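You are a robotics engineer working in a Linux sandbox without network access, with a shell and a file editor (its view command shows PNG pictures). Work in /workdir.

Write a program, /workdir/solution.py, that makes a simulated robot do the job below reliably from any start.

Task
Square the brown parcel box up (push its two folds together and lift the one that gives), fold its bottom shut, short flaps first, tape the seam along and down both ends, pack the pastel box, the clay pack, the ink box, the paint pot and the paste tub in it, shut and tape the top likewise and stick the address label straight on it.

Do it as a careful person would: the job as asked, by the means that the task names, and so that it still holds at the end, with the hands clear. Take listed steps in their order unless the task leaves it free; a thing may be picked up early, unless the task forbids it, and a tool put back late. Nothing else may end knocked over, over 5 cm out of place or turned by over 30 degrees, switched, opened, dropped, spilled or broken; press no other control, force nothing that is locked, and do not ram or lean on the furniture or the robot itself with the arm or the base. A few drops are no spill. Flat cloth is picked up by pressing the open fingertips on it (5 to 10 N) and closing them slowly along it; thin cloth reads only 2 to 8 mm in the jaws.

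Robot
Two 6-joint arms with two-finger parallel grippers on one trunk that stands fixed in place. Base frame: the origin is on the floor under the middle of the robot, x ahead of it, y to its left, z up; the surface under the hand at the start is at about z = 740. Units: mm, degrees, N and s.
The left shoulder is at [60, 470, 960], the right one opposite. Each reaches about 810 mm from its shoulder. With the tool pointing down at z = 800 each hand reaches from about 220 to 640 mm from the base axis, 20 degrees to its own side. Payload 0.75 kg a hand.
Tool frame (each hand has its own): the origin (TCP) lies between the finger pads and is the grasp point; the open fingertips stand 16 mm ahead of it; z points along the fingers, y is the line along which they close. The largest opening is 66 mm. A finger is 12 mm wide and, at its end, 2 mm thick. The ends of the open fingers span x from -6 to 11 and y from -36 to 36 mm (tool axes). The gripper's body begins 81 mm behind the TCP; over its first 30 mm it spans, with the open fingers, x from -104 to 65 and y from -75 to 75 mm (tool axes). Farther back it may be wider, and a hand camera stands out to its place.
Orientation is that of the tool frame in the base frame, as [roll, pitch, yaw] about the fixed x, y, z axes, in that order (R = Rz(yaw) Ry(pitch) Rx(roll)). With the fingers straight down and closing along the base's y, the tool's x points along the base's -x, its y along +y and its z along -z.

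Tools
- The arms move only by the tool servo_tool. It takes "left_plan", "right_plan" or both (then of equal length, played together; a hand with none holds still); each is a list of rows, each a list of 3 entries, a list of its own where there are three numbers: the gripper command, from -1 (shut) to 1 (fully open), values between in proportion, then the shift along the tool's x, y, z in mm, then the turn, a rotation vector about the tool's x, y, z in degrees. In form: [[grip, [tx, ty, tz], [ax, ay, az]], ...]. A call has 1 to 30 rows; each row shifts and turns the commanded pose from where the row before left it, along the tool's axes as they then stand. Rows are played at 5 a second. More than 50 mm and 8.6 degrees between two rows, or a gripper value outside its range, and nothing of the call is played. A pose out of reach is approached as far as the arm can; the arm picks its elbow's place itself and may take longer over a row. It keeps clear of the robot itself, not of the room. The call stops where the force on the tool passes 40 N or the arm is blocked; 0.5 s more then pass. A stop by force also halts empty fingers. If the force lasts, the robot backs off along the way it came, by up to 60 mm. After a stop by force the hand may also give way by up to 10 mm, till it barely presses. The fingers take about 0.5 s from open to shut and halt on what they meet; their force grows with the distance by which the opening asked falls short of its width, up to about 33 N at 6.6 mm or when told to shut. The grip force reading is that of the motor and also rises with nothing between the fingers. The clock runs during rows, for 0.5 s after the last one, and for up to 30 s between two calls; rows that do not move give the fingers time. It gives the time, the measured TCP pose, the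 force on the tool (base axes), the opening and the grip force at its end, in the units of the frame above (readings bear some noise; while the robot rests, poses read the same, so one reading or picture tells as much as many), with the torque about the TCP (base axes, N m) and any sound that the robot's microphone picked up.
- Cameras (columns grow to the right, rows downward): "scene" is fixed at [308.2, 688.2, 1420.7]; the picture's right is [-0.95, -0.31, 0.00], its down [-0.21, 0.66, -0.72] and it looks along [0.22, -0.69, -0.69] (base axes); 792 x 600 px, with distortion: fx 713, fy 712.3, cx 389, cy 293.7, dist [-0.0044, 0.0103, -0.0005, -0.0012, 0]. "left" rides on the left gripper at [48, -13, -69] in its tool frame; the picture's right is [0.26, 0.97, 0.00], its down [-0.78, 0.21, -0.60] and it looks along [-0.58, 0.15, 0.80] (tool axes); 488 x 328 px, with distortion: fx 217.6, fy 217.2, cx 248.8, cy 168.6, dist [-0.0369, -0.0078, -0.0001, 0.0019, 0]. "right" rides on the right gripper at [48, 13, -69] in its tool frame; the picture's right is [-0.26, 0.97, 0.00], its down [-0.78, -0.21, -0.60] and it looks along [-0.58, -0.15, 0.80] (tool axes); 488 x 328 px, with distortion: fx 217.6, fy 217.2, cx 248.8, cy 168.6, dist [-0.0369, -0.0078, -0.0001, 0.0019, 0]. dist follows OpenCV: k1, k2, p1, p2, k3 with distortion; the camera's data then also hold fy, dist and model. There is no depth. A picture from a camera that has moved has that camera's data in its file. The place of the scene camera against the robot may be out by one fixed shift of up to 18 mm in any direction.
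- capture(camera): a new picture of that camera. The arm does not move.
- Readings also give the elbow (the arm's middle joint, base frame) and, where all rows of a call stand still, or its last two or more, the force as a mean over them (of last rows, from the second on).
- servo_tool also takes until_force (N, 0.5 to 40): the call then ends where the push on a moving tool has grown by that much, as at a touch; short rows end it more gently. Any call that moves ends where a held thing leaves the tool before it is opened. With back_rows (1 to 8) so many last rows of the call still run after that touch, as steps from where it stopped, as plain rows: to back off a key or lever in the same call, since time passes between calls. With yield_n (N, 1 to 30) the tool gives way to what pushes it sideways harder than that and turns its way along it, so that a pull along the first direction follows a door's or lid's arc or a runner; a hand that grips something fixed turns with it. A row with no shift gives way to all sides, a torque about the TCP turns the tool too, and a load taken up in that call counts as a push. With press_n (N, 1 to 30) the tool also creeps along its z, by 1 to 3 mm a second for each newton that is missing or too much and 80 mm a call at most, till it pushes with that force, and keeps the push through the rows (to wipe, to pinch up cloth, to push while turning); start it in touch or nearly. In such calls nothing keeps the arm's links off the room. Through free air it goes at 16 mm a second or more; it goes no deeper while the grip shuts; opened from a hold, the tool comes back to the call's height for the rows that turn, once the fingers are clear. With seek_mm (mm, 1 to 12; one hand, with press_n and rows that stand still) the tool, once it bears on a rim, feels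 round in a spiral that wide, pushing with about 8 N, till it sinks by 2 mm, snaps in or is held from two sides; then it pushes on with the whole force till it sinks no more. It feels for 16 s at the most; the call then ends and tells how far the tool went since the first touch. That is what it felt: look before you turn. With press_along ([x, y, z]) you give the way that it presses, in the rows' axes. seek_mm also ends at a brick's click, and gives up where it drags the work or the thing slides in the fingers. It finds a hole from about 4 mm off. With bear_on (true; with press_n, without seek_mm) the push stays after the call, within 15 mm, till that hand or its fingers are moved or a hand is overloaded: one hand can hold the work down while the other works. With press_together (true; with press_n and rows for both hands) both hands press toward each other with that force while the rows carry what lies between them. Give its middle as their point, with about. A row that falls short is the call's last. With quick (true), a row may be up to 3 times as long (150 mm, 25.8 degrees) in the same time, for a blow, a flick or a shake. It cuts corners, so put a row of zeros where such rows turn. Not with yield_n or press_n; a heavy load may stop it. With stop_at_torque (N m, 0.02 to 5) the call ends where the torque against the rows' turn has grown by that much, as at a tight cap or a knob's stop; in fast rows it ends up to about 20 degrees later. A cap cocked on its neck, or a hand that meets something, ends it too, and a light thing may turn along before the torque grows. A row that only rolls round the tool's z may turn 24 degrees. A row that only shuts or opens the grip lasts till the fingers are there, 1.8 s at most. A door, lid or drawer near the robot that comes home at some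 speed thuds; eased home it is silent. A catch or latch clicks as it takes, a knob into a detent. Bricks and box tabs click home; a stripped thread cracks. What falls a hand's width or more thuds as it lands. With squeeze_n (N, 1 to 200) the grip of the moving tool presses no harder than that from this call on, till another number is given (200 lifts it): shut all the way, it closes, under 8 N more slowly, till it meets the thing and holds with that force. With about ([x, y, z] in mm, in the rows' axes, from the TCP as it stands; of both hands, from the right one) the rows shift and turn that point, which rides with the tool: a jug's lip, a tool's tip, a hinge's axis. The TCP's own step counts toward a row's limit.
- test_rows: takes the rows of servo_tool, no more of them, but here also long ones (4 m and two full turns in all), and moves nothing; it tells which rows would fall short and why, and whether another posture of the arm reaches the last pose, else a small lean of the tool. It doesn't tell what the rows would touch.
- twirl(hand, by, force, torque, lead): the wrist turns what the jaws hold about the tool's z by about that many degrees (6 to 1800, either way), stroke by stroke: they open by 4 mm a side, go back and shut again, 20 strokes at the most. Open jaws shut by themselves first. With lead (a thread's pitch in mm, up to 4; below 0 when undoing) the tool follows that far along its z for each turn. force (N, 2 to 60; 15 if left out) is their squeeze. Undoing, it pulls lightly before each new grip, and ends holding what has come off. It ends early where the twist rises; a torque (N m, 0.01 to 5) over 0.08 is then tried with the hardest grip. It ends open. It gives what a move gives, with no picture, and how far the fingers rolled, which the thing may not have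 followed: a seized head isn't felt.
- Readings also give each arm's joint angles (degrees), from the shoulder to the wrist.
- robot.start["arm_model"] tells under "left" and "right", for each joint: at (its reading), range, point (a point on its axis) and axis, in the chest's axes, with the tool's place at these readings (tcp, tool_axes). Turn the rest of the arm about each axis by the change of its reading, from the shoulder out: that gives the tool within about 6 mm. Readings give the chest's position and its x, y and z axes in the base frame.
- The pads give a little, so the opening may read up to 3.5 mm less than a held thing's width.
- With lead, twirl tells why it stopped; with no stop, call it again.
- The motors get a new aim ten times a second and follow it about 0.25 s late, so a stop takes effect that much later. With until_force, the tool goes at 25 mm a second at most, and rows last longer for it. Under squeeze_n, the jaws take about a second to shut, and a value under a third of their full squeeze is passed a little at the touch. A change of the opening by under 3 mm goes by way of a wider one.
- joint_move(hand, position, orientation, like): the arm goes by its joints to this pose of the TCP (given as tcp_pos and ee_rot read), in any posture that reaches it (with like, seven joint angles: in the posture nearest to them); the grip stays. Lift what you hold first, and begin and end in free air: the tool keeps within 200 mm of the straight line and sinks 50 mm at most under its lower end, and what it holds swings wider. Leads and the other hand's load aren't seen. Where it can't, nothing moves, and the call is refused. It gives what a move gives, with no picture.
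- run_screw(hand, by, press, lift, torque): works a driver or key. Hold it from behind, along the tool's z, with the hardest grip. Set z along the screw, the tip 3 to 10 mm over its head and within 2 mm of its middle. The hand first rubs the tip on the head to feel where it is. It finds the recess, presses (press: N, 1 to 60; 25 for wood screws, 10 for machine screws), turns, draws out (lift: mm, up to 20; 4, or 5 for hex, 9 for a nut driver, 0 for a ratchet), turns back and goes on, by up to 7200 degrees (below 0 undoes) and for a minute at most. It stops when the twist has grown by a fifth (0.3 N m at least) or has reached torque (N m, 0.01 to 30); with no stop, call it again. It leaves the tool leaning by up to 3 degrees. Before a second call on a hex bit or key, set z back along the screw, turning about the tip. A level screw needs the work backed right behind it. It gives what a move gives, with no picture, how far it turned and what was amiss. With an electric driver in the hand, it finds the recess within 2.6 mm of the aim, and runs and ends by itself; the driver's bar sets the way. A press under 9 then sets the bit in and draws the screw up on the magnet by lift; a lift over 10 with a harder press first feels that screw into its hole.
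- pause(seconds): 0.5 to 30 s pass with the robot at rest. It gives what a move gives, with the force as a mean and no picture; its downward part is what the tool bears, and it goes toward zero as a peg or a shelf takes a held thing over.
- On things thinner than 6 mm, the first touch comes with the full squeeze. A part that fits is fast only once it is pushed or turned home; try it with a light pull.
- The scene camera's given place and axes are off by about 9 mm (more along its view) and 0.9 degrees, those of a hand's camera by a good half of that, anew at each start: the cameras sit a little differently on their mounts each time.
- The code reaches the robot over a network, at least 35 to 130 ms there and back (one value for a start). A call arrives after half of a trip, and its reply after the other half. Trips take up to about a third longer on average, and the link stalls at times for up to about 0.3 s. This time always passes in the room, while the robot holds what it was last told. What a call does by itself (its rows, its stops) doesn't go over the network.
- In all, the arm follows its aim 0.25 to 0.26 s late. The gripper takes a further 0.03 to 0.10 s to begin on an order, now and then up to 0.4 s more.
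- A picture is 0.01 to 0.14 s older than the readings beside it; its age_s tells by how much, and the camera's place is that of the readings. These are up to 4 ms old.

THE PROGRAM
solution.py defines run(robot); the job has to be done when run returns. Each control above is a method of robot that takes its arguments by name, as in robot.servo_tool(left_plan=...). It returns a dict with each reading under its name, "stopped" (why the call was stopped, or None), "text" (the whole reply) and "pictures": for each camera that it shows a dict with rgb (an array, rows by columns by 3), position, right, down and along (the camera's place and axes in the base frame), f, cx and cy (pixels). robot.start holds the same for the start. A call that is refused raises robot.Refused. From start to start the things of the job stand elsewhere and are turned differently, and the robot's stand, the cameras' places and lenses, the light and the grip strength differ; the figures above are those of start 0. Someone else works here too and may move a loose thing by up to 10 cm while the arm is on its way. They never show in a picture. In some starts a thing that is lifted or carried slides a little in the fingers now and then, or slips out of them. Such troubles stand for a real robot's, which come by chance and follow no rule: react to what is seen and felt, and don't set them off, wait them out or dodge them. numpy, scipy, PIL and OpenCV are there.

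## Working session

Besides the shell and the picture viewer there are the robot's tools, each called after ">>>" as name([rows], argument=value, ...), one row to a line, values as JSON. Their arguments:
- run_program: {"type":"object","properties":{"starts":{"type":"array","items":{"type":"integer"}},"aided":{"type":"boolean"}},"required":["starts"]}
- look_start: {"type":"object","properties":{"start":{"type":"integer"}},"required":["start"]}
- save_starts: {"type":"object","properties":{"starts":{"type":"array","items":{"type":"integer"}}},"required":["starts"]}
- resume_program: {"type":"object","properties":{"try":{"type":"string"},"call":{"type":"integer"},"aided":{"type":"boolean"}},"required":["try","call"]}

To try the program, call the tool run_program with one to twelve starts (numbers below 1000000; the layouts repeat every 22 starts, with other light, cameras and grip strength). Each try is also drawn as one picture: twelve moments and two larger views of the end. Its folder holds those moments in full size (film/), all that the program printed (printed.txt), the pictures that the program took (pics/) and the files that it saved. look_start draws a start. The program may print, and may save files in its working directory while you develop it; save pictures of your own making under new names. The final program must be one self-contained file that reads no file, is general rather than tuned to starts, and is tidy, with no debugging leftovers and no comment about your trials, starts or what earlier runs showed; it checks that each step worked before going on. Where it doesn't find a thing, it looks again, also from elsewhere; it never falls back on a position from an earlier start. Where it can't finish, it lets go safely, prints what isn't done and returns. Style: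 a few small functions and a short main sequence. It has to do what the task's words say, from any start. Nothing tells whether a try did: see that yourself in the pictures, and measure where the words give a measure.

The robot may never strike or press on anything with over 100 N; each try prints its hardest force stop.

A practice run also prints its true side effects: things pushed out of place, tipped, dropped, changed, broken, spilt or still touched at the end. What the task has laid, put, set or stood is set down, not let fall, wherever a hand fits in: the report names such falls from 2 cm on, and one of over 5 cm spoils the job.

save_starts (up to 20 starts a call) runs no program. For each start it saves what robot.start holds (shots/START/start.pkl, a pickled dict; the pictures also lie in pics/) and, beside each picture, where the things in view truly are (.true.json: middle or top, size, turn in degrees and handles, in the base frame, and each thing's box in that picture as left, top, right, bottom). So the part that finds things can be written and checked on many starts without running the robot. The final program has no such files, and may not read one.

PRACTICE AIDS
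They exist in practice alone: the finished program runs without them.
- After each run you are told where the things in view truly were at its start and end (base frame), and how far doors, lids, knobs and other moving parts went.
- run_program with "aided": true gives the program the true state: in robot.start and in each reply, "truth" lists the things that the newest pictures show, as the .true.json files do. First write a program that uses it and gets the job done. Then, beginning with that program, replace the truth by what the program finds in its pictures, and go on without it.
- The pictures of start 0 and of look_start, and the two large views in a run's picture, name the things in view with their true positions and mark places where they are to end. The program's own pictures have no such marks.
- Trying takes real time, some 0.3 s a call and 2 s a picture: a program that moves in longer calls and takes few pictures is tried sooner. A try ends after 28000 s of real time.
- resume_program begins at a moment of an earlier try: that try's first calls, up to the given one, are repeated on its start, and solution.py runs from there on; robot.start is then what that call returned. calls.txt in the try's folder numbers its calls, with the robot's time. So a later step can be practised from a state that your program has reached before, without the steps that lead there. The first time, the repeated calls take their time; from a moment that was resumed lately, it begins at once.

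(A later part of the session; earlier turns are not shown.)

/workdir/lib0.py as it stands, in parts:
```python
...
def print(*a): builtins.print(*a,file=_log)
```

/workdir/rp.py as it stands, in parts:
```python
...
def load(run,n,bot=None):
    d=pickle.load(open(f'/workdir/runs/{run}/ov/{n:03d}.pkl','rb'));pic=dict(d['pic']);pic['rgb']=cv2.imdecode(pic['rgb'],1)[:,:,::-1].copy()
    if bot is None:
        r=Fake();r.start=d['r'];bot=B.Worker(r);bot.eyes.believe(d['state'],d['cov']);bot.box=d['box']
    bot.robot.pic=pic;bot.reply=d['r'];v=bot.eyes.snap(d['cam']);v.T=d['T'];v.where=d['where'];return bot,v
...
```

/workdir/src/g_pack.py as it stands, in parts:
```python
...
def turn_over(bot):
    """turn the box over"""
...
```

```bash
cd /workdir; cat src/f_tape.py src/z_main.py
```

```text
# ---------------------------------------------------------------- folding the flaps

def on_flap(half, hinge, angle, r, off):
    """Distance from the box's middle, and height, of a point on the outer face of a flap folded in by angle."""
    return half - r * sin(angle) + (3.4 + off) * cos(angle), hinge + r * cos(angle) + (3.4 + off) * sin(angle) - 7


def fold_short_flaps(bot, top):
    """Crease both short flaps well past level; the left hand stays on the near one."""
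    box = bot.box
    left, right = box.lean(-49, -8, -12), box.lean(22, -22, 90)

    def flaps(angle, force=0, r=56, off=0):
        u, z = on_flap(110, top - 8, angle, r, off)
        return {"left": tip(box(-u, -8, z), left, SHUT, force * box.R @ vec(cos(angle), .045, -sin(angle))),
                "right": tip(box(u, 4, z), right, SHUT, force * box.R @ vec(-cos(angle), -.045, -sin(angle)))}
    bot.go(left=tip(box(-160, -10, top + 131), left, SHUT), right=tip(box(138, 0, top + 106), right, SHUT))
    bot.move(**flaps(0, off=18))
    bot.move(step=8, **together(flaps(0), *(flaps(angle, 3.5) for angle in (12, 35, 60, 85, 112 if top == BOTTOM else 106))))
    bot.move(right=[flaps(85, 2)["right"], flaps(60)["right"], tip(box(60, -12, top + 71), right)], left=flaps(103, 3.5, 46)["left"])


def fold_long_flaps(bot, top):
    """Fold the long flaps over the short ones, and end with the left fingers holding them down astride the seam."""
    box, hinge = bot.box, top - 4
    astride, left, right = box.lean(0, -3, 90), box.lean(-25, 15, 0), box.lean(15, -35, 90)

    def held_flap(angle, back=0, grip=None, push=None):
        T, z = box.R @ Rx(angle), vec(sin(68), 0, -cos(68))
        return To(box(-91, 80, hinge - 5) + T @ (vec(0, 1.7, 54) - back * z), T @ frame(z, x=-Z), grip, push)

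    def right_flap(angle, force=0, u=10, off=0):
        v, z = on_flap(80, hinge, angle, 58, off)
        return tip(box(u, -v, z), right, SHUT, force * box.R @ vec(0, cos(angle), -sin(angle)))

    def outer_pad(v, z, u=-40, push=None):
        return tip(box(u, v, z) - 25 * np.sign(left[:, 1] @ box.v) * left[:, 1], left, .5, push)

    def left_flap(angle, force=0, off=0):
        return outer_pad(*on_flap(80, hinge, angle, 58, off), push=force * box.R @ vec(0, -cos(angle), -sin(angle)))
    bot.move(right=tip(box(16, -12, hinge + 60), astride, OPEN))
    bot.settle("right")
    bot.move(step=8, right=[tip(box(u, -12, hinge + z), astride, push=-force * Z)
                            for u, z, force in ((15, 35, 0), (8, 15, 2), (4, -8, 3), (1, -28, 5))])
    start = bot.aim("left").p
    bot.move(left=[To(start + box.R @ vec(-45, 0, 45), push=NONE), To(start + box.R @ vec(-135, 0, 115))])
    bot.move(left=held_flap(0, 70, .6))
    bot.move(left=held_flap(0))
    pinch_flap(bot, "left")
    bot.move(swing=4, left=[held_flap(0, push=-5 * Z), *(held_flap(angle, push=-7 * Z - 2 * box.v) for angle in (25, 58))])
    bot.move(right=[tip(box(0, -15, hinge + 15), astride, push=NONE), tip(box(10, -20, hinge + 105), astride)])
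    bot.move(left=held_flap(62, push=-9 * Z), right=[tip(box(10, -110, hinge + 105), right, SHUT), right_flap(0, off=18)])
    stages = ((0, 0), (12, 4), (35, 4.5), (60, 4.5), (80, 4.5))
    bot.move(step=8, right=[*(right_flap(*stage) for stage in stages), right_flap(92, 8, 30)],
             left=[To(push=-9 * Z - .7 * force * cos(angle) * box.v) for angle, force in stages])
    bot.move(left=held_flap(52, push=NONE))
    bot.grip("left", -.5)
    bot.move(left=[held_flap(42, 50), To(box(-150, 60, hinge + 120)), outer_pad(75, hinge + 100, -50), left_flap(30, off=15)])
    bot.move(step=8, left=[left_flap(*stage) for stage in ((35, 0), (55, 3), (75, 4.5), (92, 6))])
    bot.move(left=tip(box(-40, 0, hinge - 4), box.lean(-25, 0, 0), push=-10 * Z))
    bot.move(right=[tip(box(50, -60, hinge + 70), right, push=NONE), tip(box(60, -130, hinge + 130), right)])


def find_seam(bot, top):
    """The left camera looks along the seam that its fingers hold shut."""
    found = bot.eyes.fit(bot.eyes.snap("left"), Model(on_table(*lid(top, 0)), None, .25, .3), [bot.box.pose], (8, 8, 3))
    if found is None:
        raise Trouble("the long flaps do not meet")
    bot.box = Place(*found)


# ---------------------------------------------------------------- taping

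def gun_axes(swing):
    """The gun's axes in the tool's, its nose swung down between the fingers by so much."""
    return np.array([[cos(swing), 0, sin(swing)], [0, -1, 0], [sin(swing), 0, -cos(swing)]])


ROLLER = vec(206, -29, 12)      # from the grip on the gun's handle to its roller


def gun_handle(gun):
    """Where the lying gun is gripped, and at which heading: its own, as far as the wrist can turn."""
    p = gun(-46, -17, 0)
    return Place(*p[:2], min(gun.yaw, heading(p - SHOULDER["right"]) - 9))


def take_gun(bot):
    """Lift the lying gun by its handle, so that it comes to hang with its roller down."""
    for _ in range(3):
        find_gun(bot)
        handle = gun_handle(bot.gun)
        bot.go(right=To(handle(-25, 0, 195), handle.R @ gun_axes(15), OPEN))
        bot.move(right=To(handle(-15, 0, 135), handle.R @ gun_axes(-5)))
        bot.settle("right")
        found = bot.eyes.fit(bot.eyes.snap("right"), GUN, [bot.gun.pose], (5, 5, 2.5), 8)
        if found is None:
            continue
        bot.gun = Place(*found)
        handle = gun_handle(bot.gun)
        bot.move(step=12, right=[To(handle(-5, 0, 85), handle.R @ gun_axes(5)), To(handle(0, 0, 24))])
        bot.settle("right")
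        bot.grip("right", SHUT)
        if 17 < bot.width("right") < 27:
            break
        bot.grip("right", OPEN)
        bot.move(right=To(handle(-20, 0, 185)))
    else:
        raise Trouble("I cannot get hold of the tape gun")
    bot.move(step=15, squeeze=14, right=[To(handle(120 - 120 * cos(a), 0, 24 + 200 * sin(a))) for a in (15, 30, 45, 60, 70)])
    bot.move(squeeze=200, right=[To(), To(), To(handle(30, 0, 280)), To(R=handle.R @ gun_axes(25))])


def return_gun(bot):
    handle = gun_handle(bot.gun)
    bot.go(right=To(handle(12, 0, 264), handle.R @ gun_axes(15)))
    bot.move(right=To(handle(22, 0, 159)))
    bot.arm["right"].hold()
    bot.move(step=10, right=[To(handle(192 - 200 * cos(a), 0, 27 + 200 * sin(a))) for a in (30, 20, 10, 0)])
    bot.grip("right", OPEN)
    bot.move(right=[To(handle(-23, 0, 90)), To(handle(-38, 0, 225))])


class Roller:
    """The gun in the right hand, steered by its roller: u along the seam, z over the flaps, and its backward lean."""

    def __init__(self, bot, top):
        self.bot, self.top, self.lead = bot, top, NONE
        self.sits(47, 0, 0)

    def sits(self, swing, along, aside):
        self.seat, self.axes, self.arm = vec(swing, along, aside), gun_axes(swing), ROLLER + (along, 0, aside)
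        self.bot.arm["right"].hold(self.axes @ self.arm, 2.2, self.axes @ vec(90, 10, 0))

    def at(self):
        p, R = self.bot.pose("right")
        return self.bot.box.local(p + R @ self.axes @ self.arm) - self.top * Z

    def to(self, u, z, lean, push=NONE, v=0):
        box = self.bot.box
        R = box.R @ Ry(-lean) @ ON_END
        return To(box(*self.lead + (u, v, self.top + z)) - R @ self.arm, R @ self.axes, None, box.R @ push)

    def roll(self, u, z, lean, push=NONE, step=6, **left):
        """Go on under a push, which takes the place of u or z, and make up for the lag across it."""
        free = push == 0
        goal, self.lead = np.where(free, (u, 0, z), self.at()), self.lead * free
        self.bot.move(step=step, swing=3, right=self.to(goal[0], goal[2], lean, push), **left)
        self.lead = np.clip(self.lead + (goal - self.at()) * free * (.3, .6, .6), -20, 20)


def hold_of_gun(bot, roller):
    """Measure how the gun sits in the fingers, from the tape on its roller."""
    p, R = bot.pose("right")

    def tape(swing, along, aside):
        span = np.vstack([drum(28, -24, 24), cuboid(1, 1, -24, 24, -50, 55)]) + ROLLER + (along, 0, aside)
        return [p + span @ (R @ gun_axes(swing)).T]
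    found = bot.eyes.fit(bot.eyes.snap("left"), Model(tape, "orange", .2, .3), [roller.seat], (5, 7, 4), 5)
    if found is None:
        raise Trouble("I cannot see the tape on the gun's roller")
    roller.sits(*found)


def up_the_far_end(bot, roller):
    """Stick the tape's end low on the far wall and roll up over the edge."""
    roller.roll(140, -46, -6, step=15)
    roller.roll(125, -46, -6)
    roller.roll(112, -46, -6, left=To(push=2 * bot.box.u - 12 * Z))
    roller.lead = roller.lead - 4 * Y
    for z in (-46, -46, -34, -22):
        roller.roll(0, z, -6, -3.5 * X, step=4)
    wall = roller.at()[0]
    for z in range(-12, 30, 4):
        bot.move(right=roller.to(wall - 24, z, -6))
        if roller.at()[0] < wall - 12:
            break
    u, _, z = roller.at()
    bot.move(step=4, right=roller.to(min(u, wall - 24), z - 12, -6), left=To(push=-12 * Z))


def along_the_seam(bot, roller):
    """Roll along the seam, the left hand stepping aside half way, until the roller drops over the near edge."""
    box, top, start = bot.box, roller.top, roller.at()[0]
    roller.lead = vec(0, 4, 0)
    for share, lean in ((0, -6), (.3, -3), (.65, 1), (1, 3)):
        roller.roll(start + (42 - start) * share, 0, lean, -7 * Z)
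    aside = box.lean(-10, 40, -100)
    bot.move(left=[To(box(-60, 0, top + 54), push=NONE), tip(box(-30, 50, top + 39), aside, 0)])
    bot.move(step=10, left=tip(box(-30, 48, top - 8), aside, push=-10 * Z))
    for u in (10, -20, -50, -80):
        roller.roll(u, 0, 8, -7 * Z)
    level = roller.at()[2]
    for u in range(-88, -150, -8):
        bot.move(right=roller.to(u, level, 12))
        if roller.at()[2] < level - 5:
            break
    return level


def down_the_near_end(bot, roller, level):
    """Lean the gun back, roll down the near wall, and tip the blade into the tape."""
    box, edge, roller.lead = bot.box, roller.at()[0], NONE
    bot.move(step=5, swing=4, right=[roller.to(edge - 3, level - 8, 12), roller.to(edge - 8, level - 8, 52)])
    for _ in range(2):
        roller.roll(edge - 8, level - 26, 56)
    roller.roll(edge + 10, level - 26, 56, left=To(push=-10 * Z - 2 * box.u))
    for z in (26, 26, 38, 48):
        roller.roll(0, level - z, 56, 3.5 * X, step=4)
    for lean in (50, 44, 38, 32, 26):
        bot.heard = ""
        roller.roll(0, level - 48, lean, 3 * X)
        if "snap" in bot.heard:
            break
    roller.lead = NONE
    bot.move(step=6, right=roller.to(roller.at()[0] - 20, level - 48, lean), left=To(push=-10 * Z))
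    bot.move(right=[roller.to(-155, -35, 20), roller.to(-155, 40, 0, v=-40), roller.to(0, 70, 0, v=-150)],
             left=[To(box(-30, 70, roller.top + 40), push=NONE), To(vec(330, 280, 1000))])


def tape_seam(bot, top):
    find_seam(bot, top)
    take_gun(bot)
    roller = Roller(bot, top)
    bot.go(right=roller.to(170, 70, -8, v=-50))
    for _ in range(2):
        roller.roll(140, 24, 0, step=30)
        hold_of_gun(bot, roller)
    up_the_far_end(bot, roller)
    down_the_near_end(bot, roller, along_the_seam(bot, roller))
    return_gun(bot)


def fold_bottom(bot):
    """fold the bottom shut"""
    fold_short_flaps(bot, BOTTOM)
    fold_long_flaps(bot, BOTTOM)


def tape_bottom(bot):
    """tape the bottom"""
    tape_seam(bot, BOTTOM)
    find_box(bot, UPTURNED_BOX, BOTTOM)


def fold_top(bot):
    """fold the top shut"""
    fold_short_flaps(bot, TOP)
    fold_long_flaps(bot, TOP)


def tape_top(bot):
    """tape the top"""
    tape_seam(bot, TOP)
    find_box(bot, PARCEL, TOP)


STEPS = (survey, make_room, open_box, open_box2, stand, square, fold_bottom, tape_bottom, turn_over, pack, to_shutting, fold_top, tape_top, label)
```

```bash
cd /workdir; cat src/g_pack.py src/h_label.py; cat sl.sh e.py dry.py mont.py
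```

```text
# ---------------------------------------------------------------- moving the box

PACKING, SHUTTING = Place(382, 26, -25), Place(408, -22, -32)


def between_hands(place, u, z, roll, pitch=40, off=0, force=0):
    """The open left fingers and the shut right ones on opposite long walls; the left ones steer the box's roll."""
    left = place.R @ frame(vec(0, -cos(pitch), -sin(pitch)), x=Z) @ Rz(roll)
    right = Rz(-8) @ frame(vec(0, cos(35), -sin(35)), x=Z)
    return {"left": tip(place(u, 83.4 + off + 6 * sin(pitch), z), left, OPEN, force * (Z / 16 - place.v)),
            "right": tip(place(u, -86.4 - off, z), right, SHUT, force * (Z / 16 + place.v))}


def clasp(bot, u, z, roll, force):
    box = bot.box
    bot.go(**between_hands(box, u, 190, roll, off=45))
    bot.move(**between_hands(box, u, z, roll, off=15))
    bot.settle(*HANDS)
    bot.move(step=5, **together(between_hands(box, u, z, roll), between_hands(box, u, z, roll, force=force)))


def unclasp(bot, place, u, z, model=OPEN_BOX, height=BOTTOM):
    bot.move(step=8, **between_hands(place, u, z, 180, off=25))
    bot.move(**between_hands(place, u, 230, 180, off=60))
    bot.box = place
    find_box(bot, model, height)


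def slide_box(bot, goal, *looks):
    for _ in range(3):
        if bot.box.near(goal.pose, 14, 5):
            return
        clasp(bot, 0, 55, 180, 6)
        bot.move(step=10, **between_hands(goal, 0, 55, 180, force=6))
        unclasp(bot, goal, 0, 55, *looks)
    raise Trouble("the box does not slide")


def turn_over(bot):
    """turn the box over"""
    air = Place(425, -25, -28)
    clasp(bot, -35, 100, 0, 8)
    bot.move(step=15, swing=4, **together(between_hands(bot.box, -35, 160, 0, force=8), between_hands(air, 0, 175, 0, 0, force=8)))
    bot.move(swing=7.6, **together(*(between_hands(air, 0, 175, roll, 0, force=8) for roll in range(15, 181, 15))))
    bot.move(step=15, swing=4, **between_hands(PACKING, 35, 125, 180, force=8))
    bot.move(step=8, **between_hands(PACKING, 35, 61, 180, force=8))
    unclasp(bot, PACKING, 35, 61)
    slide_box(bot, PACKING)


# ---------------------------------------------------------------- packing

UPRIGHT = np.diag([1., -1, -1])
OVER_GOODS = [{"left": spot} for spot in ((-60, 0, 290, 0), (-110, 70, 250, -40), (-110, -50, 250, 30))]


def spot_good(bot, good, views, target):
    def guesses(view):
        return [(*spot, yaw) for spot in view.blobs(good.model.colour, TABLE + TRAY + good.size[2], target, 280)
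                for yaw in range(0, good.symmetry, 15)]
    found = bot.eyes.locate(views, good.model, guesses, (12, 12, 6), 1, 8)
    return None if found is None else Place(*found)


def find_goods(bot, wanted, goods):
    """Where those of the goods stand that can be seen, looking until the wanted one is among them."""
    target = vec(520, 310, TABLE + 30)
    for spots in OVER_GOODS:
        views = look(bot, target, **spots)
        places = {good.name: spot_good(bot, good, views, target) for good in goods}
        if places[wanted.name] is not None:
            return {name: place for name, place in places.items() if place is not None}
    raise Trouble(f"I cannot find the {wanted.name}")


def grip_on(good, place, R):
    return place(0, 0, TRAY + good.size[2] - good.depth) - 14 * R[:, 2]


def choose_grip(good, places, packed):
    """The tool axes that reach the good with least roll, clear of the others, and turn least on the way to the box."""
    place, options = places[good.name], []
    others = [places[other.name](0, 0, TRAY + other.size[2]) for other in GOODS if other.name in places and other is not good]
    for k in range(0, 360, good.symmetry):
        for roll in range(-30, 31, 6):
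            R = Rz(place.yaw + k) @ Rx(roll) @ Ry(good.tool[1]) @ UPRIGHT
            p = grip_on(good, place, R)
            if min(margin("left", p, R), margin("left", p - 80 * R[:, 2], R), margin("left", p + 100 * Z, R)) > 6:
                parts = p + np.array([(52, -13, -60), (0, 36, 10), (0, -36, 10)]) @ R.T
                room = min((max(np.hypot(*(part - top)[:2]) - 35, part[2] - top[2]) for part in parts for top in others), default=20)
                options.append((abs(roll) + abs(inverse("left", p, R)[5] - packed) / 30 - min(room, 20), k, roll))
    if not options:
        raise Trouble(f"the {good.name} is out of reach")
    return min(options)[1:]


def pick_good(bot, good, goods, packed):
    """Grip a good after a close second look; tells whether it is in the fingers."""
    places = find_goods(bot, good, goods)
    place, (k, roll) = places[good.name], choose_grip(good, places, packed)
    R = Rz(place.yaw + k) @ Rx(roll) @ Ry(good.tool[1]) @ UPRIGHT
    p = grip_on(good, place, R)
    bot.go(left=To(p - 80 * R[:, 2] + 90 * Z, R, OPEN))
    bot.move(left=To(p - 80 * R[:, 2]))
    bot.settle("left")
    found = bot.eyes.fit(bot.eyes.snap("left"), good.model, [place.pose], (6, 6, 3), 8)
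    if found is not None:
        R = Rz(found[2] - place.yaw) @ R
        p = grip_on(good, Place(*found), R)
        bot.move(step=15, left=[To(p - 55 * R[:, 2], R), To(p)])
        bot.settle("left")
        bot.grip("left", SHUT)
        if not holds(bot, good):
            bot.grip("left", OPEN)
    bot.move(left=[To(bot.aim("left").p + 40 * Z), To(p + 205 * Z, within_reach("left", p + 205 * Z, R, 10))])
    return holds(bot, good)


def holds(bot, good):
    return -6 < bot.width("left") - good.size[1] < 4


def pack_good(bot, good, goods):
    box, (yaw, pitch, roll) = bot.box, good.tool
    R = box.R @ Rz(yaw) @ Rx(roll) @ Ry(pitch) @ UPRIGHT

    def over(share, z):
        p = box(share * good.spot[0], share * good.spot[1], 5 + z + good.size[2] - good.depth) - 14 * R[:, 2]
        return To(p, within_reach("left", p, R, 5))
    if not any(pick_good(bot, good, goods, inverse("left", *over(1, 60)[:2])[5]) for _ in range(4)):
        raise Trouble(f"I cannot get hold of the {good.name}")
    bot.go(left=over(.6, 192))
    bot.settle("left")
    bot.move(step=15, left=[over(.6, 140), over(.8, 100), over(.9, 60), over(1, 20)])
    bot.move(step=6, left=over(1, 0))
    bot.grip("left", min(1, (good.size[1] + 12) / 33 - 1))
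    bot.move(step=15, left=[over(.97, 40), over(.9, 60), over(.75, 100), over(.6, 140), over(.6, 185)])


def pack(bot):
    """pack the goods"""
    bot.go(right=park("right"))
    for k, good in enumerate(GOODS):
        pack_good(bot, good, GOODS[k:])


def to_shutting(bot):
    """slide"""
    find_box(bot, OPEN_BOX, BOTTOM)
    slide_box(bot, SHUTTING)


# ---------------------------------------------------------------- the label

def find_label(bot):
    target = vec(670, -230, TABLE + 75)

    def guesses(view):
        return [(*spot, yaw) for spot in view.blobs("white", target[2], target, 230) for yaw in range(-45, 46, 15)]
    rounds = [{"right": spot} for spot in ((-110, -20, 230, 0), (-130, 60, 200, -20), (-100, -100, 200, 30))]
    return Place(*find(bot, "label", LABEL, guesses, (12, 12, 6), target, rounds, 1))


def level_grip(yaw, pitch):
    return Rz(yaw) @ frame(vec(cos(pitch), 0, -sin(pitch)), y=-Z)


PEELING = ((-117, 0, 120), (-102, 0, 83), (-56, 0, 80), (-72, 0, 87), (-107, 0, 100), (-167, 0, 135), (-180, 0, 215))


def label_skew(label):
    """The angle between hand and label at which the wrist can follow the peeling."""
    return max(range(-32, 1, 4), key=lambda skew: skew / 20 + min(12, *(
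        margin("right", label(*point), level_grip(label.yaw + skew, 20)) for point in PEELING)))


def take_label(bot, label, skew):
    """Pinch the label's free end and peel it off the feeder."""
    path = [To(label(*point)) for point in PEELING]
    bot.go(right=To(label(-150, 0, 220), level_grip(label.yaw + skew, 20), -.3))
    bot.move(right=path[:2])
    bot.settle("right")
    bot.move(step=8, right=path[2])
    bot.settle("right")
    bot.grip("right", SHUT)
    bot.move(step=6, right=path[3:5])
    bot.move(step=15, right=path[5:])


def stick_label(bot, skew):
    """Let the far end of the label down on the lid, pin it with the left hand, and wipe it on."""
    box, v = bot.box, -39
    finger = box.lean(-20, 38, 60)

    def hand(u, z):
        return To(box(u, v, TOP + z), level_grip(box.yaw + skew, 25))

    def wipe(u, z=-4):
        return tip(box(u, v, TOP + z), finger, SHUT, -4 * Z * (z < 0))
    bot.go(right=hand(-45, 110))
    bot.move(step=10, right=hand(-33, 80))
    bot.settle("right")
    bot.go(left=tip(box(20, 50, TOP + 90), finger, SHUT))
    bot.move(step=5, right=[hand(-35, 60), hand(-46, 40)])
    bot.move(left=wipe(42, 25))
    bot.move(step=6, left=wipe(42))
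    bot.move(step=5, right=hand(-56, 16))
    bot.move(step=8, left=wipe(2))
    bot.grip("right", -.6)
    bot.move(step=5, right=[hand(-70, 14), hand(-100, 22)])
    bot.move(right=To(box(-105, v - 45, TOP + 110), level_grip(box.yaw + skew, 50)))
    bot.move(step=8, left=wipe(-50))
    bot.move(left=[wipe(-50, 40), To(box(-20, 110, TOP + 130))])


def label(bot):
    """stick the label on"""
    bot.go(left=park("left"))
    label = find_label(bot)
    skew = label_skew(label)
    if skew < -12:
        slide_box(bot, Place(415, -35, SHUTTING.yaw - skew), PARCEL, TOP)
        bot.go(left=park("left"))
        label = find_label(bot)
    take_label(bot, label, skew)
    stick_label(bot, skew)
    bot.go(left=park("left"), right=park("right"))
#!/bin/bash
# sl.sh run from-pattern [to-pattern]: short log
sed -n "/$2/,/${3:-NEVER}/p" runs/$1/log.txt | sed 's/| box/|/; s/ t90//' | sed "${X:-s/ [a-z][a-z]-\?[0-9]\+//g}" | cut -c1-${W:-150}
def sub(f,a,b,n=None):
    f=f if '/' in f or f.endswith('.py') else next(__import__('glob').iglob(f'/workdir/src/{f}_*.py'))
    s=open(f).read();assert a in s,(f,a);open(f,'w').write(s.replace(a,b))
def cut(f,a,z,b):
    """replace from a up to (not including) z"""
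    f=f if '/' in f or f.endswith('.py') else next(__import__('glob').iglob(f'/workdir/src/{f}_*.py'))
    s=open(f).read();i=s.index(a);j=s.index(z,i+1) if z else len(s);open(f,'w').write(s[:i]+b+s[j:])
import sys;sys.path.insert(0,'/workdir')
from dev import *
L=pickle.load(open('/workdir/layouts.pkl','rb'))
GX={15:459,12:470,9:559}
for n in map(int,sys.argv[1:] or [11]):
    T={k.replace('brown parcel ',''):t for k,t in L[n%22].items()};t=T['box inside'];flat=vec(*(vec(*t['top'])+B.Rz(t['yaw']+90)@vec(40,0,0))[:2],t['yaw']+90);seen=[0]
    def locate(self,views,model,guesses,doubt,agree=2,least=0):
        name=name_of(model);bot=self.arms
        if name=='FLAT_BOX': x=flat if bot.box is None else sys._getframe(3).f_locals['goal']
        elif name=='GUN': x=vec(GX.get(n,496),flat[1]-365,0) if bot.gun is None else bot.gun.pose
        elif name=='LABEL' or any(g.model is model for g in B.GOODS): x=truth_of(name,T)
        else: G=guesses(views[0]) if callable(guesses) else guesses;x=vec(*G[len(G)//2+(len(G)==5)])
        self.state=np.append(self.state[:36],x);return x
    B.Eyes.locate=locate;B.Eyes.fit=lambda s,v,m,g=None,*a,**k:s.state[36:] if g is None else g[0];B.Eyes.learn_mount=lambda s,h:True
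    B.holds=lambda b,g:True;w0=B.Arms.width;B.Arms.width=lambda s,h:22 if sys._getframe(1).f_code.co_name=='take_gun' else s.reply[h+'_width']
    if hasattr(B,'hold_of_gun'): B.hold_of_gun=lambda *a:None
    r=Dry(n);print('--',n);make(limit=200)(r);print('sim s',r.rows/5)
import sys,cv2,numpy as np,glob,os
# mont.py out cols scale files...
out,cols,sc=sys.argv[1],int(sys.argv[2]),float(sys.argv[3])
ims=[]
for f in sys.argv[4:]:
    crop=None
    if ':' in f: f,c=f.split(':'); crop=[int(x) for x in c.split(',')]
    im=cv2.imread(f)
    if crop: im=im[crop[1]:crop[3],crop[0]:crop[2]]
    im=cv2.resize(im,None,fx=sc,fy=sc,interpolation=cv2.INTER_CUBIC if sc>1 else cv2.INTER_AREA)
    cv2.putText(im,os.path.basename(f)[:-4],(4,14),0,0.5,(0,255,255),1)
    ims.append(im)
H=max(i.shape[0] for i in ims);W=max(i.shape[1] for i in ims)
rows=-(-len(ims)//cols)
M=np.zeros((rows*H,cols*W,3),np.uint8)
for k,i in enumerate(ims): M[k//cols*H:k//cols*H+i.shape[0],k%cols*W:k%cols*W+i.shape[1]]=i
cv2.imwrite(out,M)
```

View /workdir/start0/pics/000_scene.png

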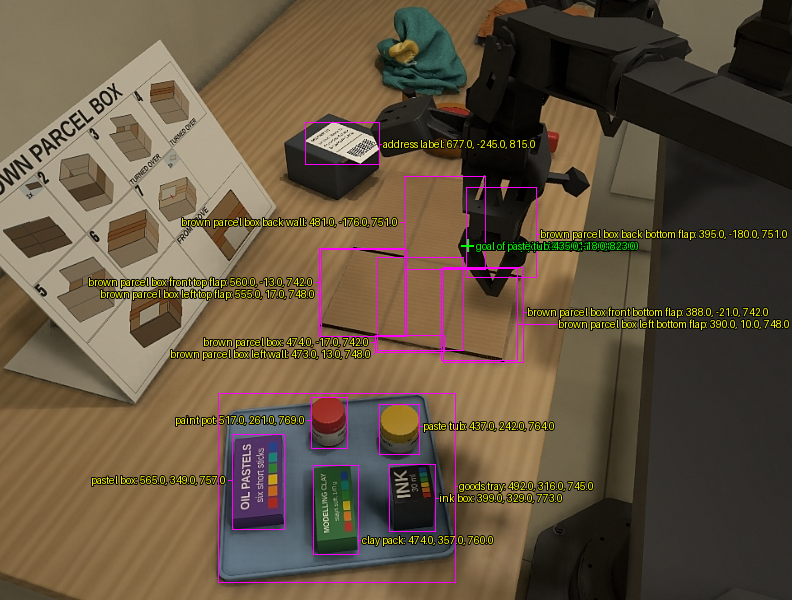

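```bash
cd /workdir; for s in 0 9; do echo "--- $s"; W=170 ./sl.sh 083_start$s "up_the_far_end" "== turn_over" | head -60; done
```

```text
--- 0
#136 up_the_far_end:2 t283 r:[584 -135 1047] e[0 0 -4] F[5 2 -2] w22 |[472 20 866] y144
#137 up_the_far_end:3 t284 r:[579 -135 1046] e[8 -8 -6] F[12 4 -2] w22 |[472 20 866] y144
#138 up_the_far_end:4 t285 r:[571 -130 1048] e[12 -14 -5] F[11 2 -2] w22 l:[388 -25 917] e[0 0 9] F[4 -6 16] w49 |[471 21 866] y144
 #139 heard: rip
#139 up_the_far_end:7 t287 r:[572 -126 1056] e[-4 5 1] F[-3 -6 -8] w22 |[471 21 866] y144
#140 up_the_far_end:7 t289 r:[569 -128 1050] e[4 -4 1] F[15 1 -2] w23 |[471 21 866] y144
#141 up_the_far_end:7 t290 r:[566 -127 1057] e[4 -5 -2] F[8 -3 -7] w23 |[471 21 866] y144
 #142 heard: rip
#142 up_the_far_end:7 t291 r:[565 -126 1075] e[3 -5 2] F[-2 -8 -8] w23 |[471 21 866] y144
#143 up_the_far_end:10 t292 r:[556 -120 1077] e[12 -13 -4] F[11 3 -2] w23 |[471 21 866] y144
#144 up_the_far_end:10 t293 r:[556 -120 1080] e[12 -13 -5] F[-1 -3 -7] w23 |[471 21 866] y144
#145 up_the_far_end:10 t294 r:[555 -121 1086] e[11 -13 -3] F[-4 -6 -9] w23 |[471 21 866] y144
#146 up_the_far_end:10 t294 r:[555 -120 1092] e[11 -13 -1] F[-4 -5 -8] w23 |[471 22 866] y144
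#147 up_the_far_end:10 t295 r:[555 -121 1095] e[11 -13 -2] F[-5 -6 -8] w23 |[471 22 866] y144
#148 up_the_far_end:10 t296 r:[554 -120 1102] e[10 -13 1] F[-5 -6 -6] w23 |[471 22 866] y144
#149 up_the_far_end:10 t297 r:[553 -117 1105] e[9 -10 0] F[-6 -5 -6] w23 |[471 22 866] y144
 #150 heard: rip
#150 up_the_far_end:10 t297 r:[550 -113 1109] e[6 -6 0] F[-7 -4 -8] w22 |[471 22 866] y144
#151 up_the_far_end:14 t299 r:[544 -107 1107] e[1 -1 12] F[8 4 5] w22 l:[388 -24 917] e[0 1 9] F[5 -6 18] w49 |[471 22 866] y144
#152 along_the_seam:5 t300 r:[546 -107 1106] e[1 -4 -1] F[-5 -2 2] w22 |[471 22 866] y144
#153 along_the_seam:5 t302 r:[530 -99 1109] e[6 -11 1] F[7 4 7] w22 |[471 22 866] y144
 #154 heard: rip
#154 along_the_seam:5 t303 r:[503 -75 1111] e[5 -9 1] F[7 3 7] w22 |[471 22 866] y144
 #155 heard: rip
#155 along_the_seam:5 t305 r:[484 -59 1112] e[6 -8 0] F[6 5 6] w22 |[471 22 866] y144
#156 along_the_seam:7 t310 l:[424 17 957] e[0 -1 2] F[-6 4 -1] w33 |[468 25 866] y143
#157 along_the_seam:8 t311 l:[426 19 924] e[3 3 16] F[-4 7 32] w34 |[467 22 866] y143
 #158 heard: rip
#158 along_the_seam:10 t314 r:[440 -27 1113] e[3 -5 0] F[4 3 4] w22 |[465 20 866] y143
 #159 heard: rip
#159 along_the_seam:10 t315 r:[417 -13 1112] e[4 -7 0] F[5 5 6] w22 |[465 20 866] y143
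 #160 heard: rip
#160 along_the_seam:10 t317 r:[394 6 1112] e[5 -5 0] F[-1 -5 1] w22 |[465 20 866] y143
 #161 heard: rip
#161 along_the_seam:10 t318 r:[370 24 1112] e[6 -4 0] F[-1 -6 1] w22 |[465 20 866] y143
 #162 heard: rip
#162 along_the_seam:13 t320 r:[347 39 1114] e[2 -1 2] F[-2 -6 -7] w22 |[465 20 866] y143
#163 along_the_seam:13 t320 r:[341 44 1114] e[2 -1 2] F[-2 -7 -8] w22 |[465 20 866] y143
#164 along_the_seam:13 t321 r:[335 48 1113] e[2 -1 1] F[-3 -6 -7] w22 |[465 20 866] y143
#165 along_the_seam:13 t322 r:[328 53 1114] e[2 0 2] F[-3 -8 -8] w22 |[465 20 866] y143
#166 along_the_seam:13 t323 r:[322 58 1115] e[2 -1 3] F[-2 -8 -8] w22 |[465 20 866] y143
#167 along_the_seam:13 t323 r:[316 63 1115] e[3 0 3] F[-2 -8 -8] w22 |[465 20 866] y143
#168 along_the_seam:13 t324 r:[311 67 1115] e[4 -1 3] F[-1 -2 -5] w22 |[465 20 866] y143
#169 along_the_seam:13 t325 r:[304 71 1116] e[4 -1 4] F[-3 -8 -7] w22 |[465 20 866] y143
 WARN down_the_near_end:3 {'right reach': (-9 29)}
#170 down_the_near_end:3 t332 r:[206 141 1067] e[2 0 12] F[0 1 -2] w22 |[465 20 866] y143
 WARN down_the_near_end:5 {'right reach': (-8 0)}
#171 down_the_near_end:5 t333 r:[199 148 1035] e[2 1 7] F[1 -6 -5] w22 |[465 20 866] y143
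 WARN down_the_near_end:5 {'right reach': (-5 0)}
#172 down_the_near_end:5 t334 r:[190 139 1020] e[1 2 -2] F[1 -3 -5] w22 |[465 20 866] y143
#173 down_the_near_end:6 t336 r:[206 128 1030] e[3 1 6] F[-1 13 -4] w22 l:[424 17 924] e[1 1 16] F[-1 2 31] w33 |[465 20 866] y143
 #174 heard: rip
#174 down_the_near_end:8 t337 r:[216 124 1031] e[6 -2 11] F[-4 11 -5] w22 |[465 20 866] y143
#175 down_the_near_end:8 t338 r:[219 121 1027] e[-2 2 13] F[-6 16 -3] w22 |[465 20 866] y143
 #176 heard: rip
#176 down_the_near_end:8 t340 r:[222 119 1012] e[-2 3 14] F[-5 16 -4] w22 |[465 19 866] y143
 #177 heard: rip
#177 down_the_near_end:8 t341 r:[224 117 999] e[-2 3 13] F[-6 14 -5] w23 |[465 19 866] y143
#178 down_the_near_end:11 t342 r:[237 107 1012] e[-3 4 13] F[-4 12 -5] w23 |[465 19 866] y143
 #179 heard: snap
--- 9
#160 up_the_far_end:2 t350 r:[592 -146 1056] e[-1 4 5] F[1 1 -1] w22 |[478 16 866] y145
#161 up_the_far_end:3 t351 r:[583 -143 1047] e[3 -1 -1] F[12 4 -2] w22 |[478 16 866] y145
#162 up_the_far_end:4 t352 r:[578 -141 1049] e[8 -9 -1] F[12 3 -2] w22 l:[393 -34 918] e[2 -1 10] F[-2 0 22] w50 |[478 15 866] y145
 #163 heard: rip
#163 up_the_far_end:7 t353 r:[573 -133 1057] e[-7 9 5] F[-5 -6 -8] w23 |[478 15 866] y145
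#164 up_the_far_end:7 t355 r:[567 -135 1051] e[3 -4 4] F[16 0 -2] w23 |[478 14 866] y145
#165 up_the_far_end:7 t356 r:[563 -131 1060] e[1 -3 3] F[7 -3 -8] w24 |[478 14 866] y145
 #166 heard: rip
#166 up_the_far_end:7 t358 r:[559 -126 1077] e[-1 -1 7] F[0 -6 -8] w25 |[478 14 866] y145
#167 up_the_far_end:10 t359 r:[548 -122 1079] e[12 -13 1] F[13 3 -1] w25 |[478 14 866] y145
#168 up_the_far_end:10 t360 r:[547 -123 1080] e[11 -14 -2] F[2 -1 -7] w25 |[478 14 866] y145
#169 up_the_far_end:10 t360 r:[546 -123 1091] e[10 -14 5] F[-3 -6 -8] w25 |[478 14 866] y145
#170 up_the_far_end:10 t361 r:[547 -123 1091] e[10 -14 1] F[-4 -7 -8] w25 |[478 14 866] y145
#171 up_the_far_end:10 t362 r:[546 -123 1096] e[10 -14 2] F[-4 -6 -7] w25 |[478 14 866] y145
#172 up_the_far_end:10 t363 r:[545 -123 1101] e[9 -14 3] F[-5 -6 -9] w25 |[478 14 866] y145
#173 up_the_far_end:10 t364 r:[545 -122 1109] e[9 -13 7] F[-5 -6 -6] w25 |[478 14 866] y145
#174 up_the_far_end:10 t365 r:[543 -119 1112] e[7 -10 6] F[-6 -4 -7] w24 |[478 14 866] y145
#175 up_the_far_end:10 t366 r:[542 -117 1117] e[5 -8 7] F[-5 -4 -6] w24 |[478 14 866] y145
 #176 heard: snap rip
#176 up_the_far_end:14 t367 r:[534 -107 1112] e[-2 2 15] F[8 4 5] w22 l:[393 -34 918] e[2 -1 10] F[0 0 18] w50 |[478 15 866] y145
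#177 along_the_seam:5 t368 r:[536 -105 1112] e[0 -4 0] F[-7 -3 0] w22 |[478 15 866] y145
#178 along_the_seam:5 t370 r:[525 -98 1115] e[4 -10 2] F[9 4 8] w22 |[478 15 866] y145
 #179 heard: rip
#179 along_the_seam:5 t371 r:[505 -81 1117] e[4 -9 1] F[7 4 5] w22 |[478 15 866] y145
 #180 heard: rip
#180 along_the_seam:5 t372 r:[490 -69 1118] e[3 -8 0] F[7 5 6] w22 |[478 15 866] y145
#181 along_the_seam:7 t377 l:[433 3 957] e[1 -1 2] F[-5 4 -2] w34 |[478 17 866] y145
#182 along_the_seam:8 t379 l:[431 5 924] e[0 1 16] F[-5 6 31] w34 |[475 13 866] y145
 #183 heard: rip
#183 along_the_seam:10 t381 r:[449 -37 1119] e[2 -5 1] F[6 5 5] w22 |[475 13 866] y145
 #184 heard: rip
#184 along_the_seam:10 t383 r:[424 -22 1119] e[2 -6 0] F[0 -2 1] w22 |[475 12 866] y145
 #185 heard: rip
#185 along_the_seam:10 t384 r:[396 -2 1119] e[-1 -4 0] F[-3 -7 -4] w22 |[475 12 866] y145
 #186 heard: rip
#186 along_the_seam:10 t386 r:[377 14 1119] e[2 -5 0] F[-2 -7 -1] w22 |[475 12 866] y145
#187 along_the_seam:13 t387 r:[357 30 1126] e[0 0 6] F[-2 -6 -8] w22 |[475 12 866] y145
#188 along_the_seam:13 t388 r:[350 34 1126] e[-1 -1 7] F[-3 -6 -6] w22 |[475 12 866] y145
#189 along_the_seam:13 t389 r:[343 39 1127] e[-1 -1 7] F[-3 -6 -9] w22 |[475 12 866] y145
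#190 along_the_seam:13 t390 r:[337 44 1126] e[0 -1 7] F[-3 -7 -9] w22 |[475 12 866] y145
#191 along_the_seam:13 t390 r:[330 49 1125] e[-1 0 6] F[-2 -8 -8] w22 |[475 12 866] y145
#192 along_the_seam:13 t391 r:[325 54 1126] e[0 0 6] F[-2 -8 -8] w22 |[475 12 866] y145
#193 along_the_seam:13 t392 r:[317 59 1126] e[-1 0 7] F[-2 -7 -8] w22 |[475 12 866] y145
#194 along_the_seam:13 t393 r:[311 63 1126] e[0 0 6] F[-2 -8 -8] w22 |[475 12 866] y145
#195 down_the_near_end:3 t400 r:[212 128 1076] e[0 0 13] F[0 -7 -6] w22 |[475 12 866] y145
#196 down_the_near_end:3 t400 r:[209 130 1075] e[0 0 13] F[1 -11 -7] w22 |[475 12 866] y145
#197 down_the_near_end:5 t402 r:[202 136 1046] e[0 0 11] F[0 4 -3] w22 |[475 12 866] y145
#198 down_the_near_end:5 t403 r:[199 137 1035] e[0 3 9] F[-2 15 -3] w22 |[475 12 866] y145
#199 down_the_near_end:6 t404 r:[211 125 1033] e[-1 4 9] F[-1 14 -4] w22 l:[431 4 924] e[-1 0 16] F[-1 2 30] w33 |[475 12 866] y145
#200 down_the_near_end:8 t405 r:[224 119 1039] e[12 0 16] F[-2 14 -5] w22 |[475 12 866] y145
#201 down_the_near_end:8 t407 r:[229 108 1032] e[4 2 16] F[-4 14 -5] w23 |[475 12 866] y145
 #202 heard: snap rip
#202 down_the_near_end:8 t409 r:[232 104 1019] e[-1 4 16] F[-4 13 -5] w23 |[475 12 866] y145
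#203 down_the_near_end:8 t410 r:[232 103 1010] e[-4 5 17] F[-3 13 -4] w24 |[475 12 866] y145
#204 down_the_near_end:11 t411 r:[245 94 1023] e[-2 5 16] F[-3 13 -4] w24 |[475 12 866] y145
 #205 heard: snap
#205 down_the_near_end:11 t413 r:[257 84 1034] e[-5 7 15] F[-3 14 -5] w24 |[475 12 866] y145
#206 down_the_near_end:15 t415 r:[253 101 1051] e[-1 3 13] F[0 -7 -5] w24 l:[431 4 924] e[0 0 16] F[-8 9 27] w33 |[475 12 866] y145
#207 down_the_near_end:16 t419 r:[377 -176 1171] e[2 -2 0] F[5 3 -1] w23 l:[325 270 989] e[0 0 1] F[4 -1 0] w34 |[477 14 866] y145
#208 return_gun:2 t423 r:[440 -450 990] e[2 0 1] F[0 1 -2] w23 |[477 14 866] y145
```

```bash
cd /workdir; ls runs/083_start0 runs/083_start0/film; cat runs/083_start0/printed.txt | head -40; nproc; free -g
```

```text
runs/083_start0:
calls.txt
film
film.png
fold_bottom.pkl
log.txt
make_room.pkl
open_box.pkl
open_box2.pkl
ov
pack.pkl
pics
printed.txt
solution.py
square.pkl
stand.pkl
survey.pkl
tape_bottom.pkl
turn_over.pkl

runs/083_start0/film:
00_0s.png
01_25s.png
02_58s.png
03_82s.png
04_117s.png
05_158s.png
06_216s.png
07_272s.png
08_337s.png
09_420s.png
10_525s.png
11_603s.png
EXC pack Trouble('stopped in row 7 (left hand): the held thing left the tool; the commanded pose is now the measured one')
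2
               total        used        free      shared  buff/cache   available
Mem:               3           0           3           0           0           3
Swap:              0           0           0
```

```bash
cd /workdir; python3 mont.py v/a.png 2 1.0 runs/083_start0/film/07_272s.png runs/083_start0/film/08_337s.png runs/083_start0/film/09_420s.png runs/083_start0/film/10_525s.png; python3 -c "
import pickle
n,T,s=pickle.load(open('runs/083_start0/turn_over.pkl','rb'))
for k,t in T.items():
    if 'gun' in k or 'tape' in k or k=='box' or 'inside' in k: print(k,t)
print(list(T))
"
```

```text
Traceback (most recent call last):
  File "<string>", line 3, in <module>
    n,T,s=pickle.load(open('runs/083_start0/turn_over.pkl','rb'))
          ~~~~~~~~~~~^^^^^^^^^^^^^^^^^^^^^^^^^^^^^^^^^^^^^^^^^^^^
ModuleNotFoundError: No module named 'build'
```

View /workdir/v/a.png

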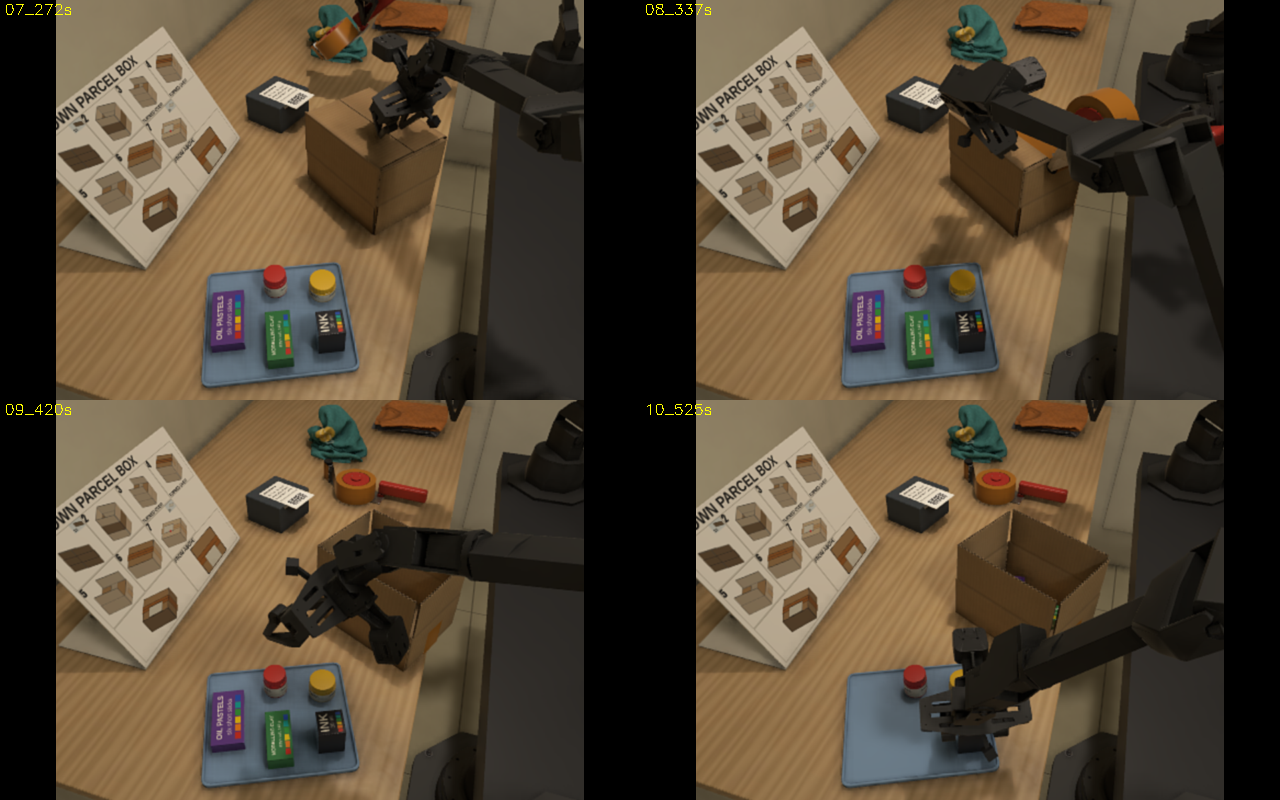

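```bash
cd /workdir; python3 -c "
import dev,pickle
n,T,s=pickle.load(open('runs/083_start0/turn_over.pkl','rb'))
for k,t in T.items():
    if 'gun' in k or 'tape' in k or k=='box' or 'inside' in k: print(k,t)
print(list(T))
"; ls runs/083_start9/ov | tr '\n' ' '; ls runs | tr '\n' ' '
```

```text
box {'name': 'brown parcel box', 'centre': [468.0, 25.0, 866.0], 'size': [220.0, 91.0, 4.0], 'yaw': 143.0, 'tilt': 90, 'foot_top_z': [821.0, 912.0]}
box inside {'name': 'brown parcel box inside', 'top': [419.0, -40.0, 906.0], 'size': [208.0, 148.0], 'yaw': 143.0}
red tape gun {'name': 'red tape gun', 'centre': [503.0, -415.0, 769.0], 'size': [307.0, 125.0, 58.0], 'yaw': -6.0, 'tilt': 0, 'foot_top_z': [740.0, 798.0], 'handles': [[408.0, -423.0, 769.0]]}
['box', 'pastel box', 'box inside', 'clay pack', 'ink box', 'paint pot', 'paste tub', 'address label', 'box front bottom flap', 'box left bottom flap', 'goods tray', 'box back bottom flap', 'box left wall', 'box back wall', 'box left top flap', 'box front top flap', 'red tape gun', 'box back top flap', 'label feeder', 'teal t-shirt', 'box right wall', 'box right bottom flap', 'box right top flap']
001.pkl 001_black.jpg 002.pkl 002_black.jpg 006.pkl 006_GUN.jpg 010.pkl 010_FLAT_BOX.jpg 011.pkl 011_FLAT_BOX.jpg 014.pkl 014_FLAT_BOX.jpg 015.pkl 015_FLAT_BOX.jpg 019.pkl 019_FLAT_BOX.jpg 020.pkl 020_FLAT_BOX.jpg 033.pkl 033_FLAT_BOX.jpg 034.pkl 034_FLAT_BOX.jpg 056.pkl 056_LYING_BOX.jpg 057.pkl 057_LYING_BOX.jpg 070.pkl 070_LYING_BOX.jpg 071.pkl 071_LYING_BOX.jpg 084.pkl 084_LYING_BOX.jpg 085.pkl 085_LYING_BOX.jpg 099.pkl 099_STANDING_BOX.jpg 100.pkl 100_STANDING_BOX.jpg 116.pkl 116_STANDING_BOX.jpg 117.pkl 117_STANDING_BOX.jpg 140.pkl 140_model.jpg 143.pkl 143_GUN.jpg 148.pkl 148_GUN.jpg 157.pkl 157_orange.jpg 159.pkl 159_orange.jpg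 216.pkl 216_UPTURNED_BOX.jpg 217.pkl 217_UPTURNED_BOX.jpg 231.pkl 231_OPEN_BOX.jpg 232.pkl 232_OPEN_BOX.jpg 237.pkl 237_clay.jpg 237_ink.jpg 237_paint.jpg 237_paste.jpg 237_pastel.jpg 243.pkl 243_pastel.jpg 255.pkl 255_clay.jpg 255_ink.jpg 255_paint.jpg 255_paste.jpg 258.pkl 258_clay.jpg 273.pkl 273_ink.jpg 273_paint.jpg 273_paste.jpg 278.pkl 278_ink.jpg 293.pkl 293_paint.jpg 293_paste.jpg 299.pkl 299_paint.jpg 315.pkl 315_paste.jpg 318.pkl 318_paste.jpg 333.pkl 333_OPEN_BOX.jpg 334.pkl 334_OPEN_BOX.jpg 345.pkl 345_OPEN_BOX.jpg 346.pkl 346_OPEN_BOX.jpg 003_start11 004_start11 005_start38 006_start33 007_start33 008_start33 009_start33 010_start33 011_start33 012_start33 013_start33 014_start33 015_start33 016_start33 017_start33 018_start33 018_start38 019_start33 020_start33 021_start33 022_start33 023_start33 024_start33 025_start33 026_start33 027_start33 028_start33 029_start33 030_start33 031_start33 032_start33 033_start33 034_start33 035_start33 036_start33 037_start33 038_start33 039_start33 040_start33 041_start33 042_start33 043_start33 044_start33 045_start33 046_start33 047_start33 048_start33 049_start33 050_start33 051_start33 052_start33 053_start33 054_start33 055_start33 056_start33 057_start33 058_start33 059_start33 060_start33 061_start33 062_start33 063_start33 064_start33 065_start33 066_start33 067_start33 068_start33 069_start33 070_start33 071_start33 072_start33 073_start33 074_start33 075_start33 076_start33 077_start33 078_start33 079_start33 080_start0 080_start12 080_start14 080_start2 080_start21 080_start33 080_start7 080_start9 081_start12 081_start2 081_start21 081_start9 082_start0 082_start12 082_start14 082_start15 082_start20 082_start21 082_start7 082_start9 083_start0 083_start12 083_start7 083_start9 084_start9 085_start0 
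```

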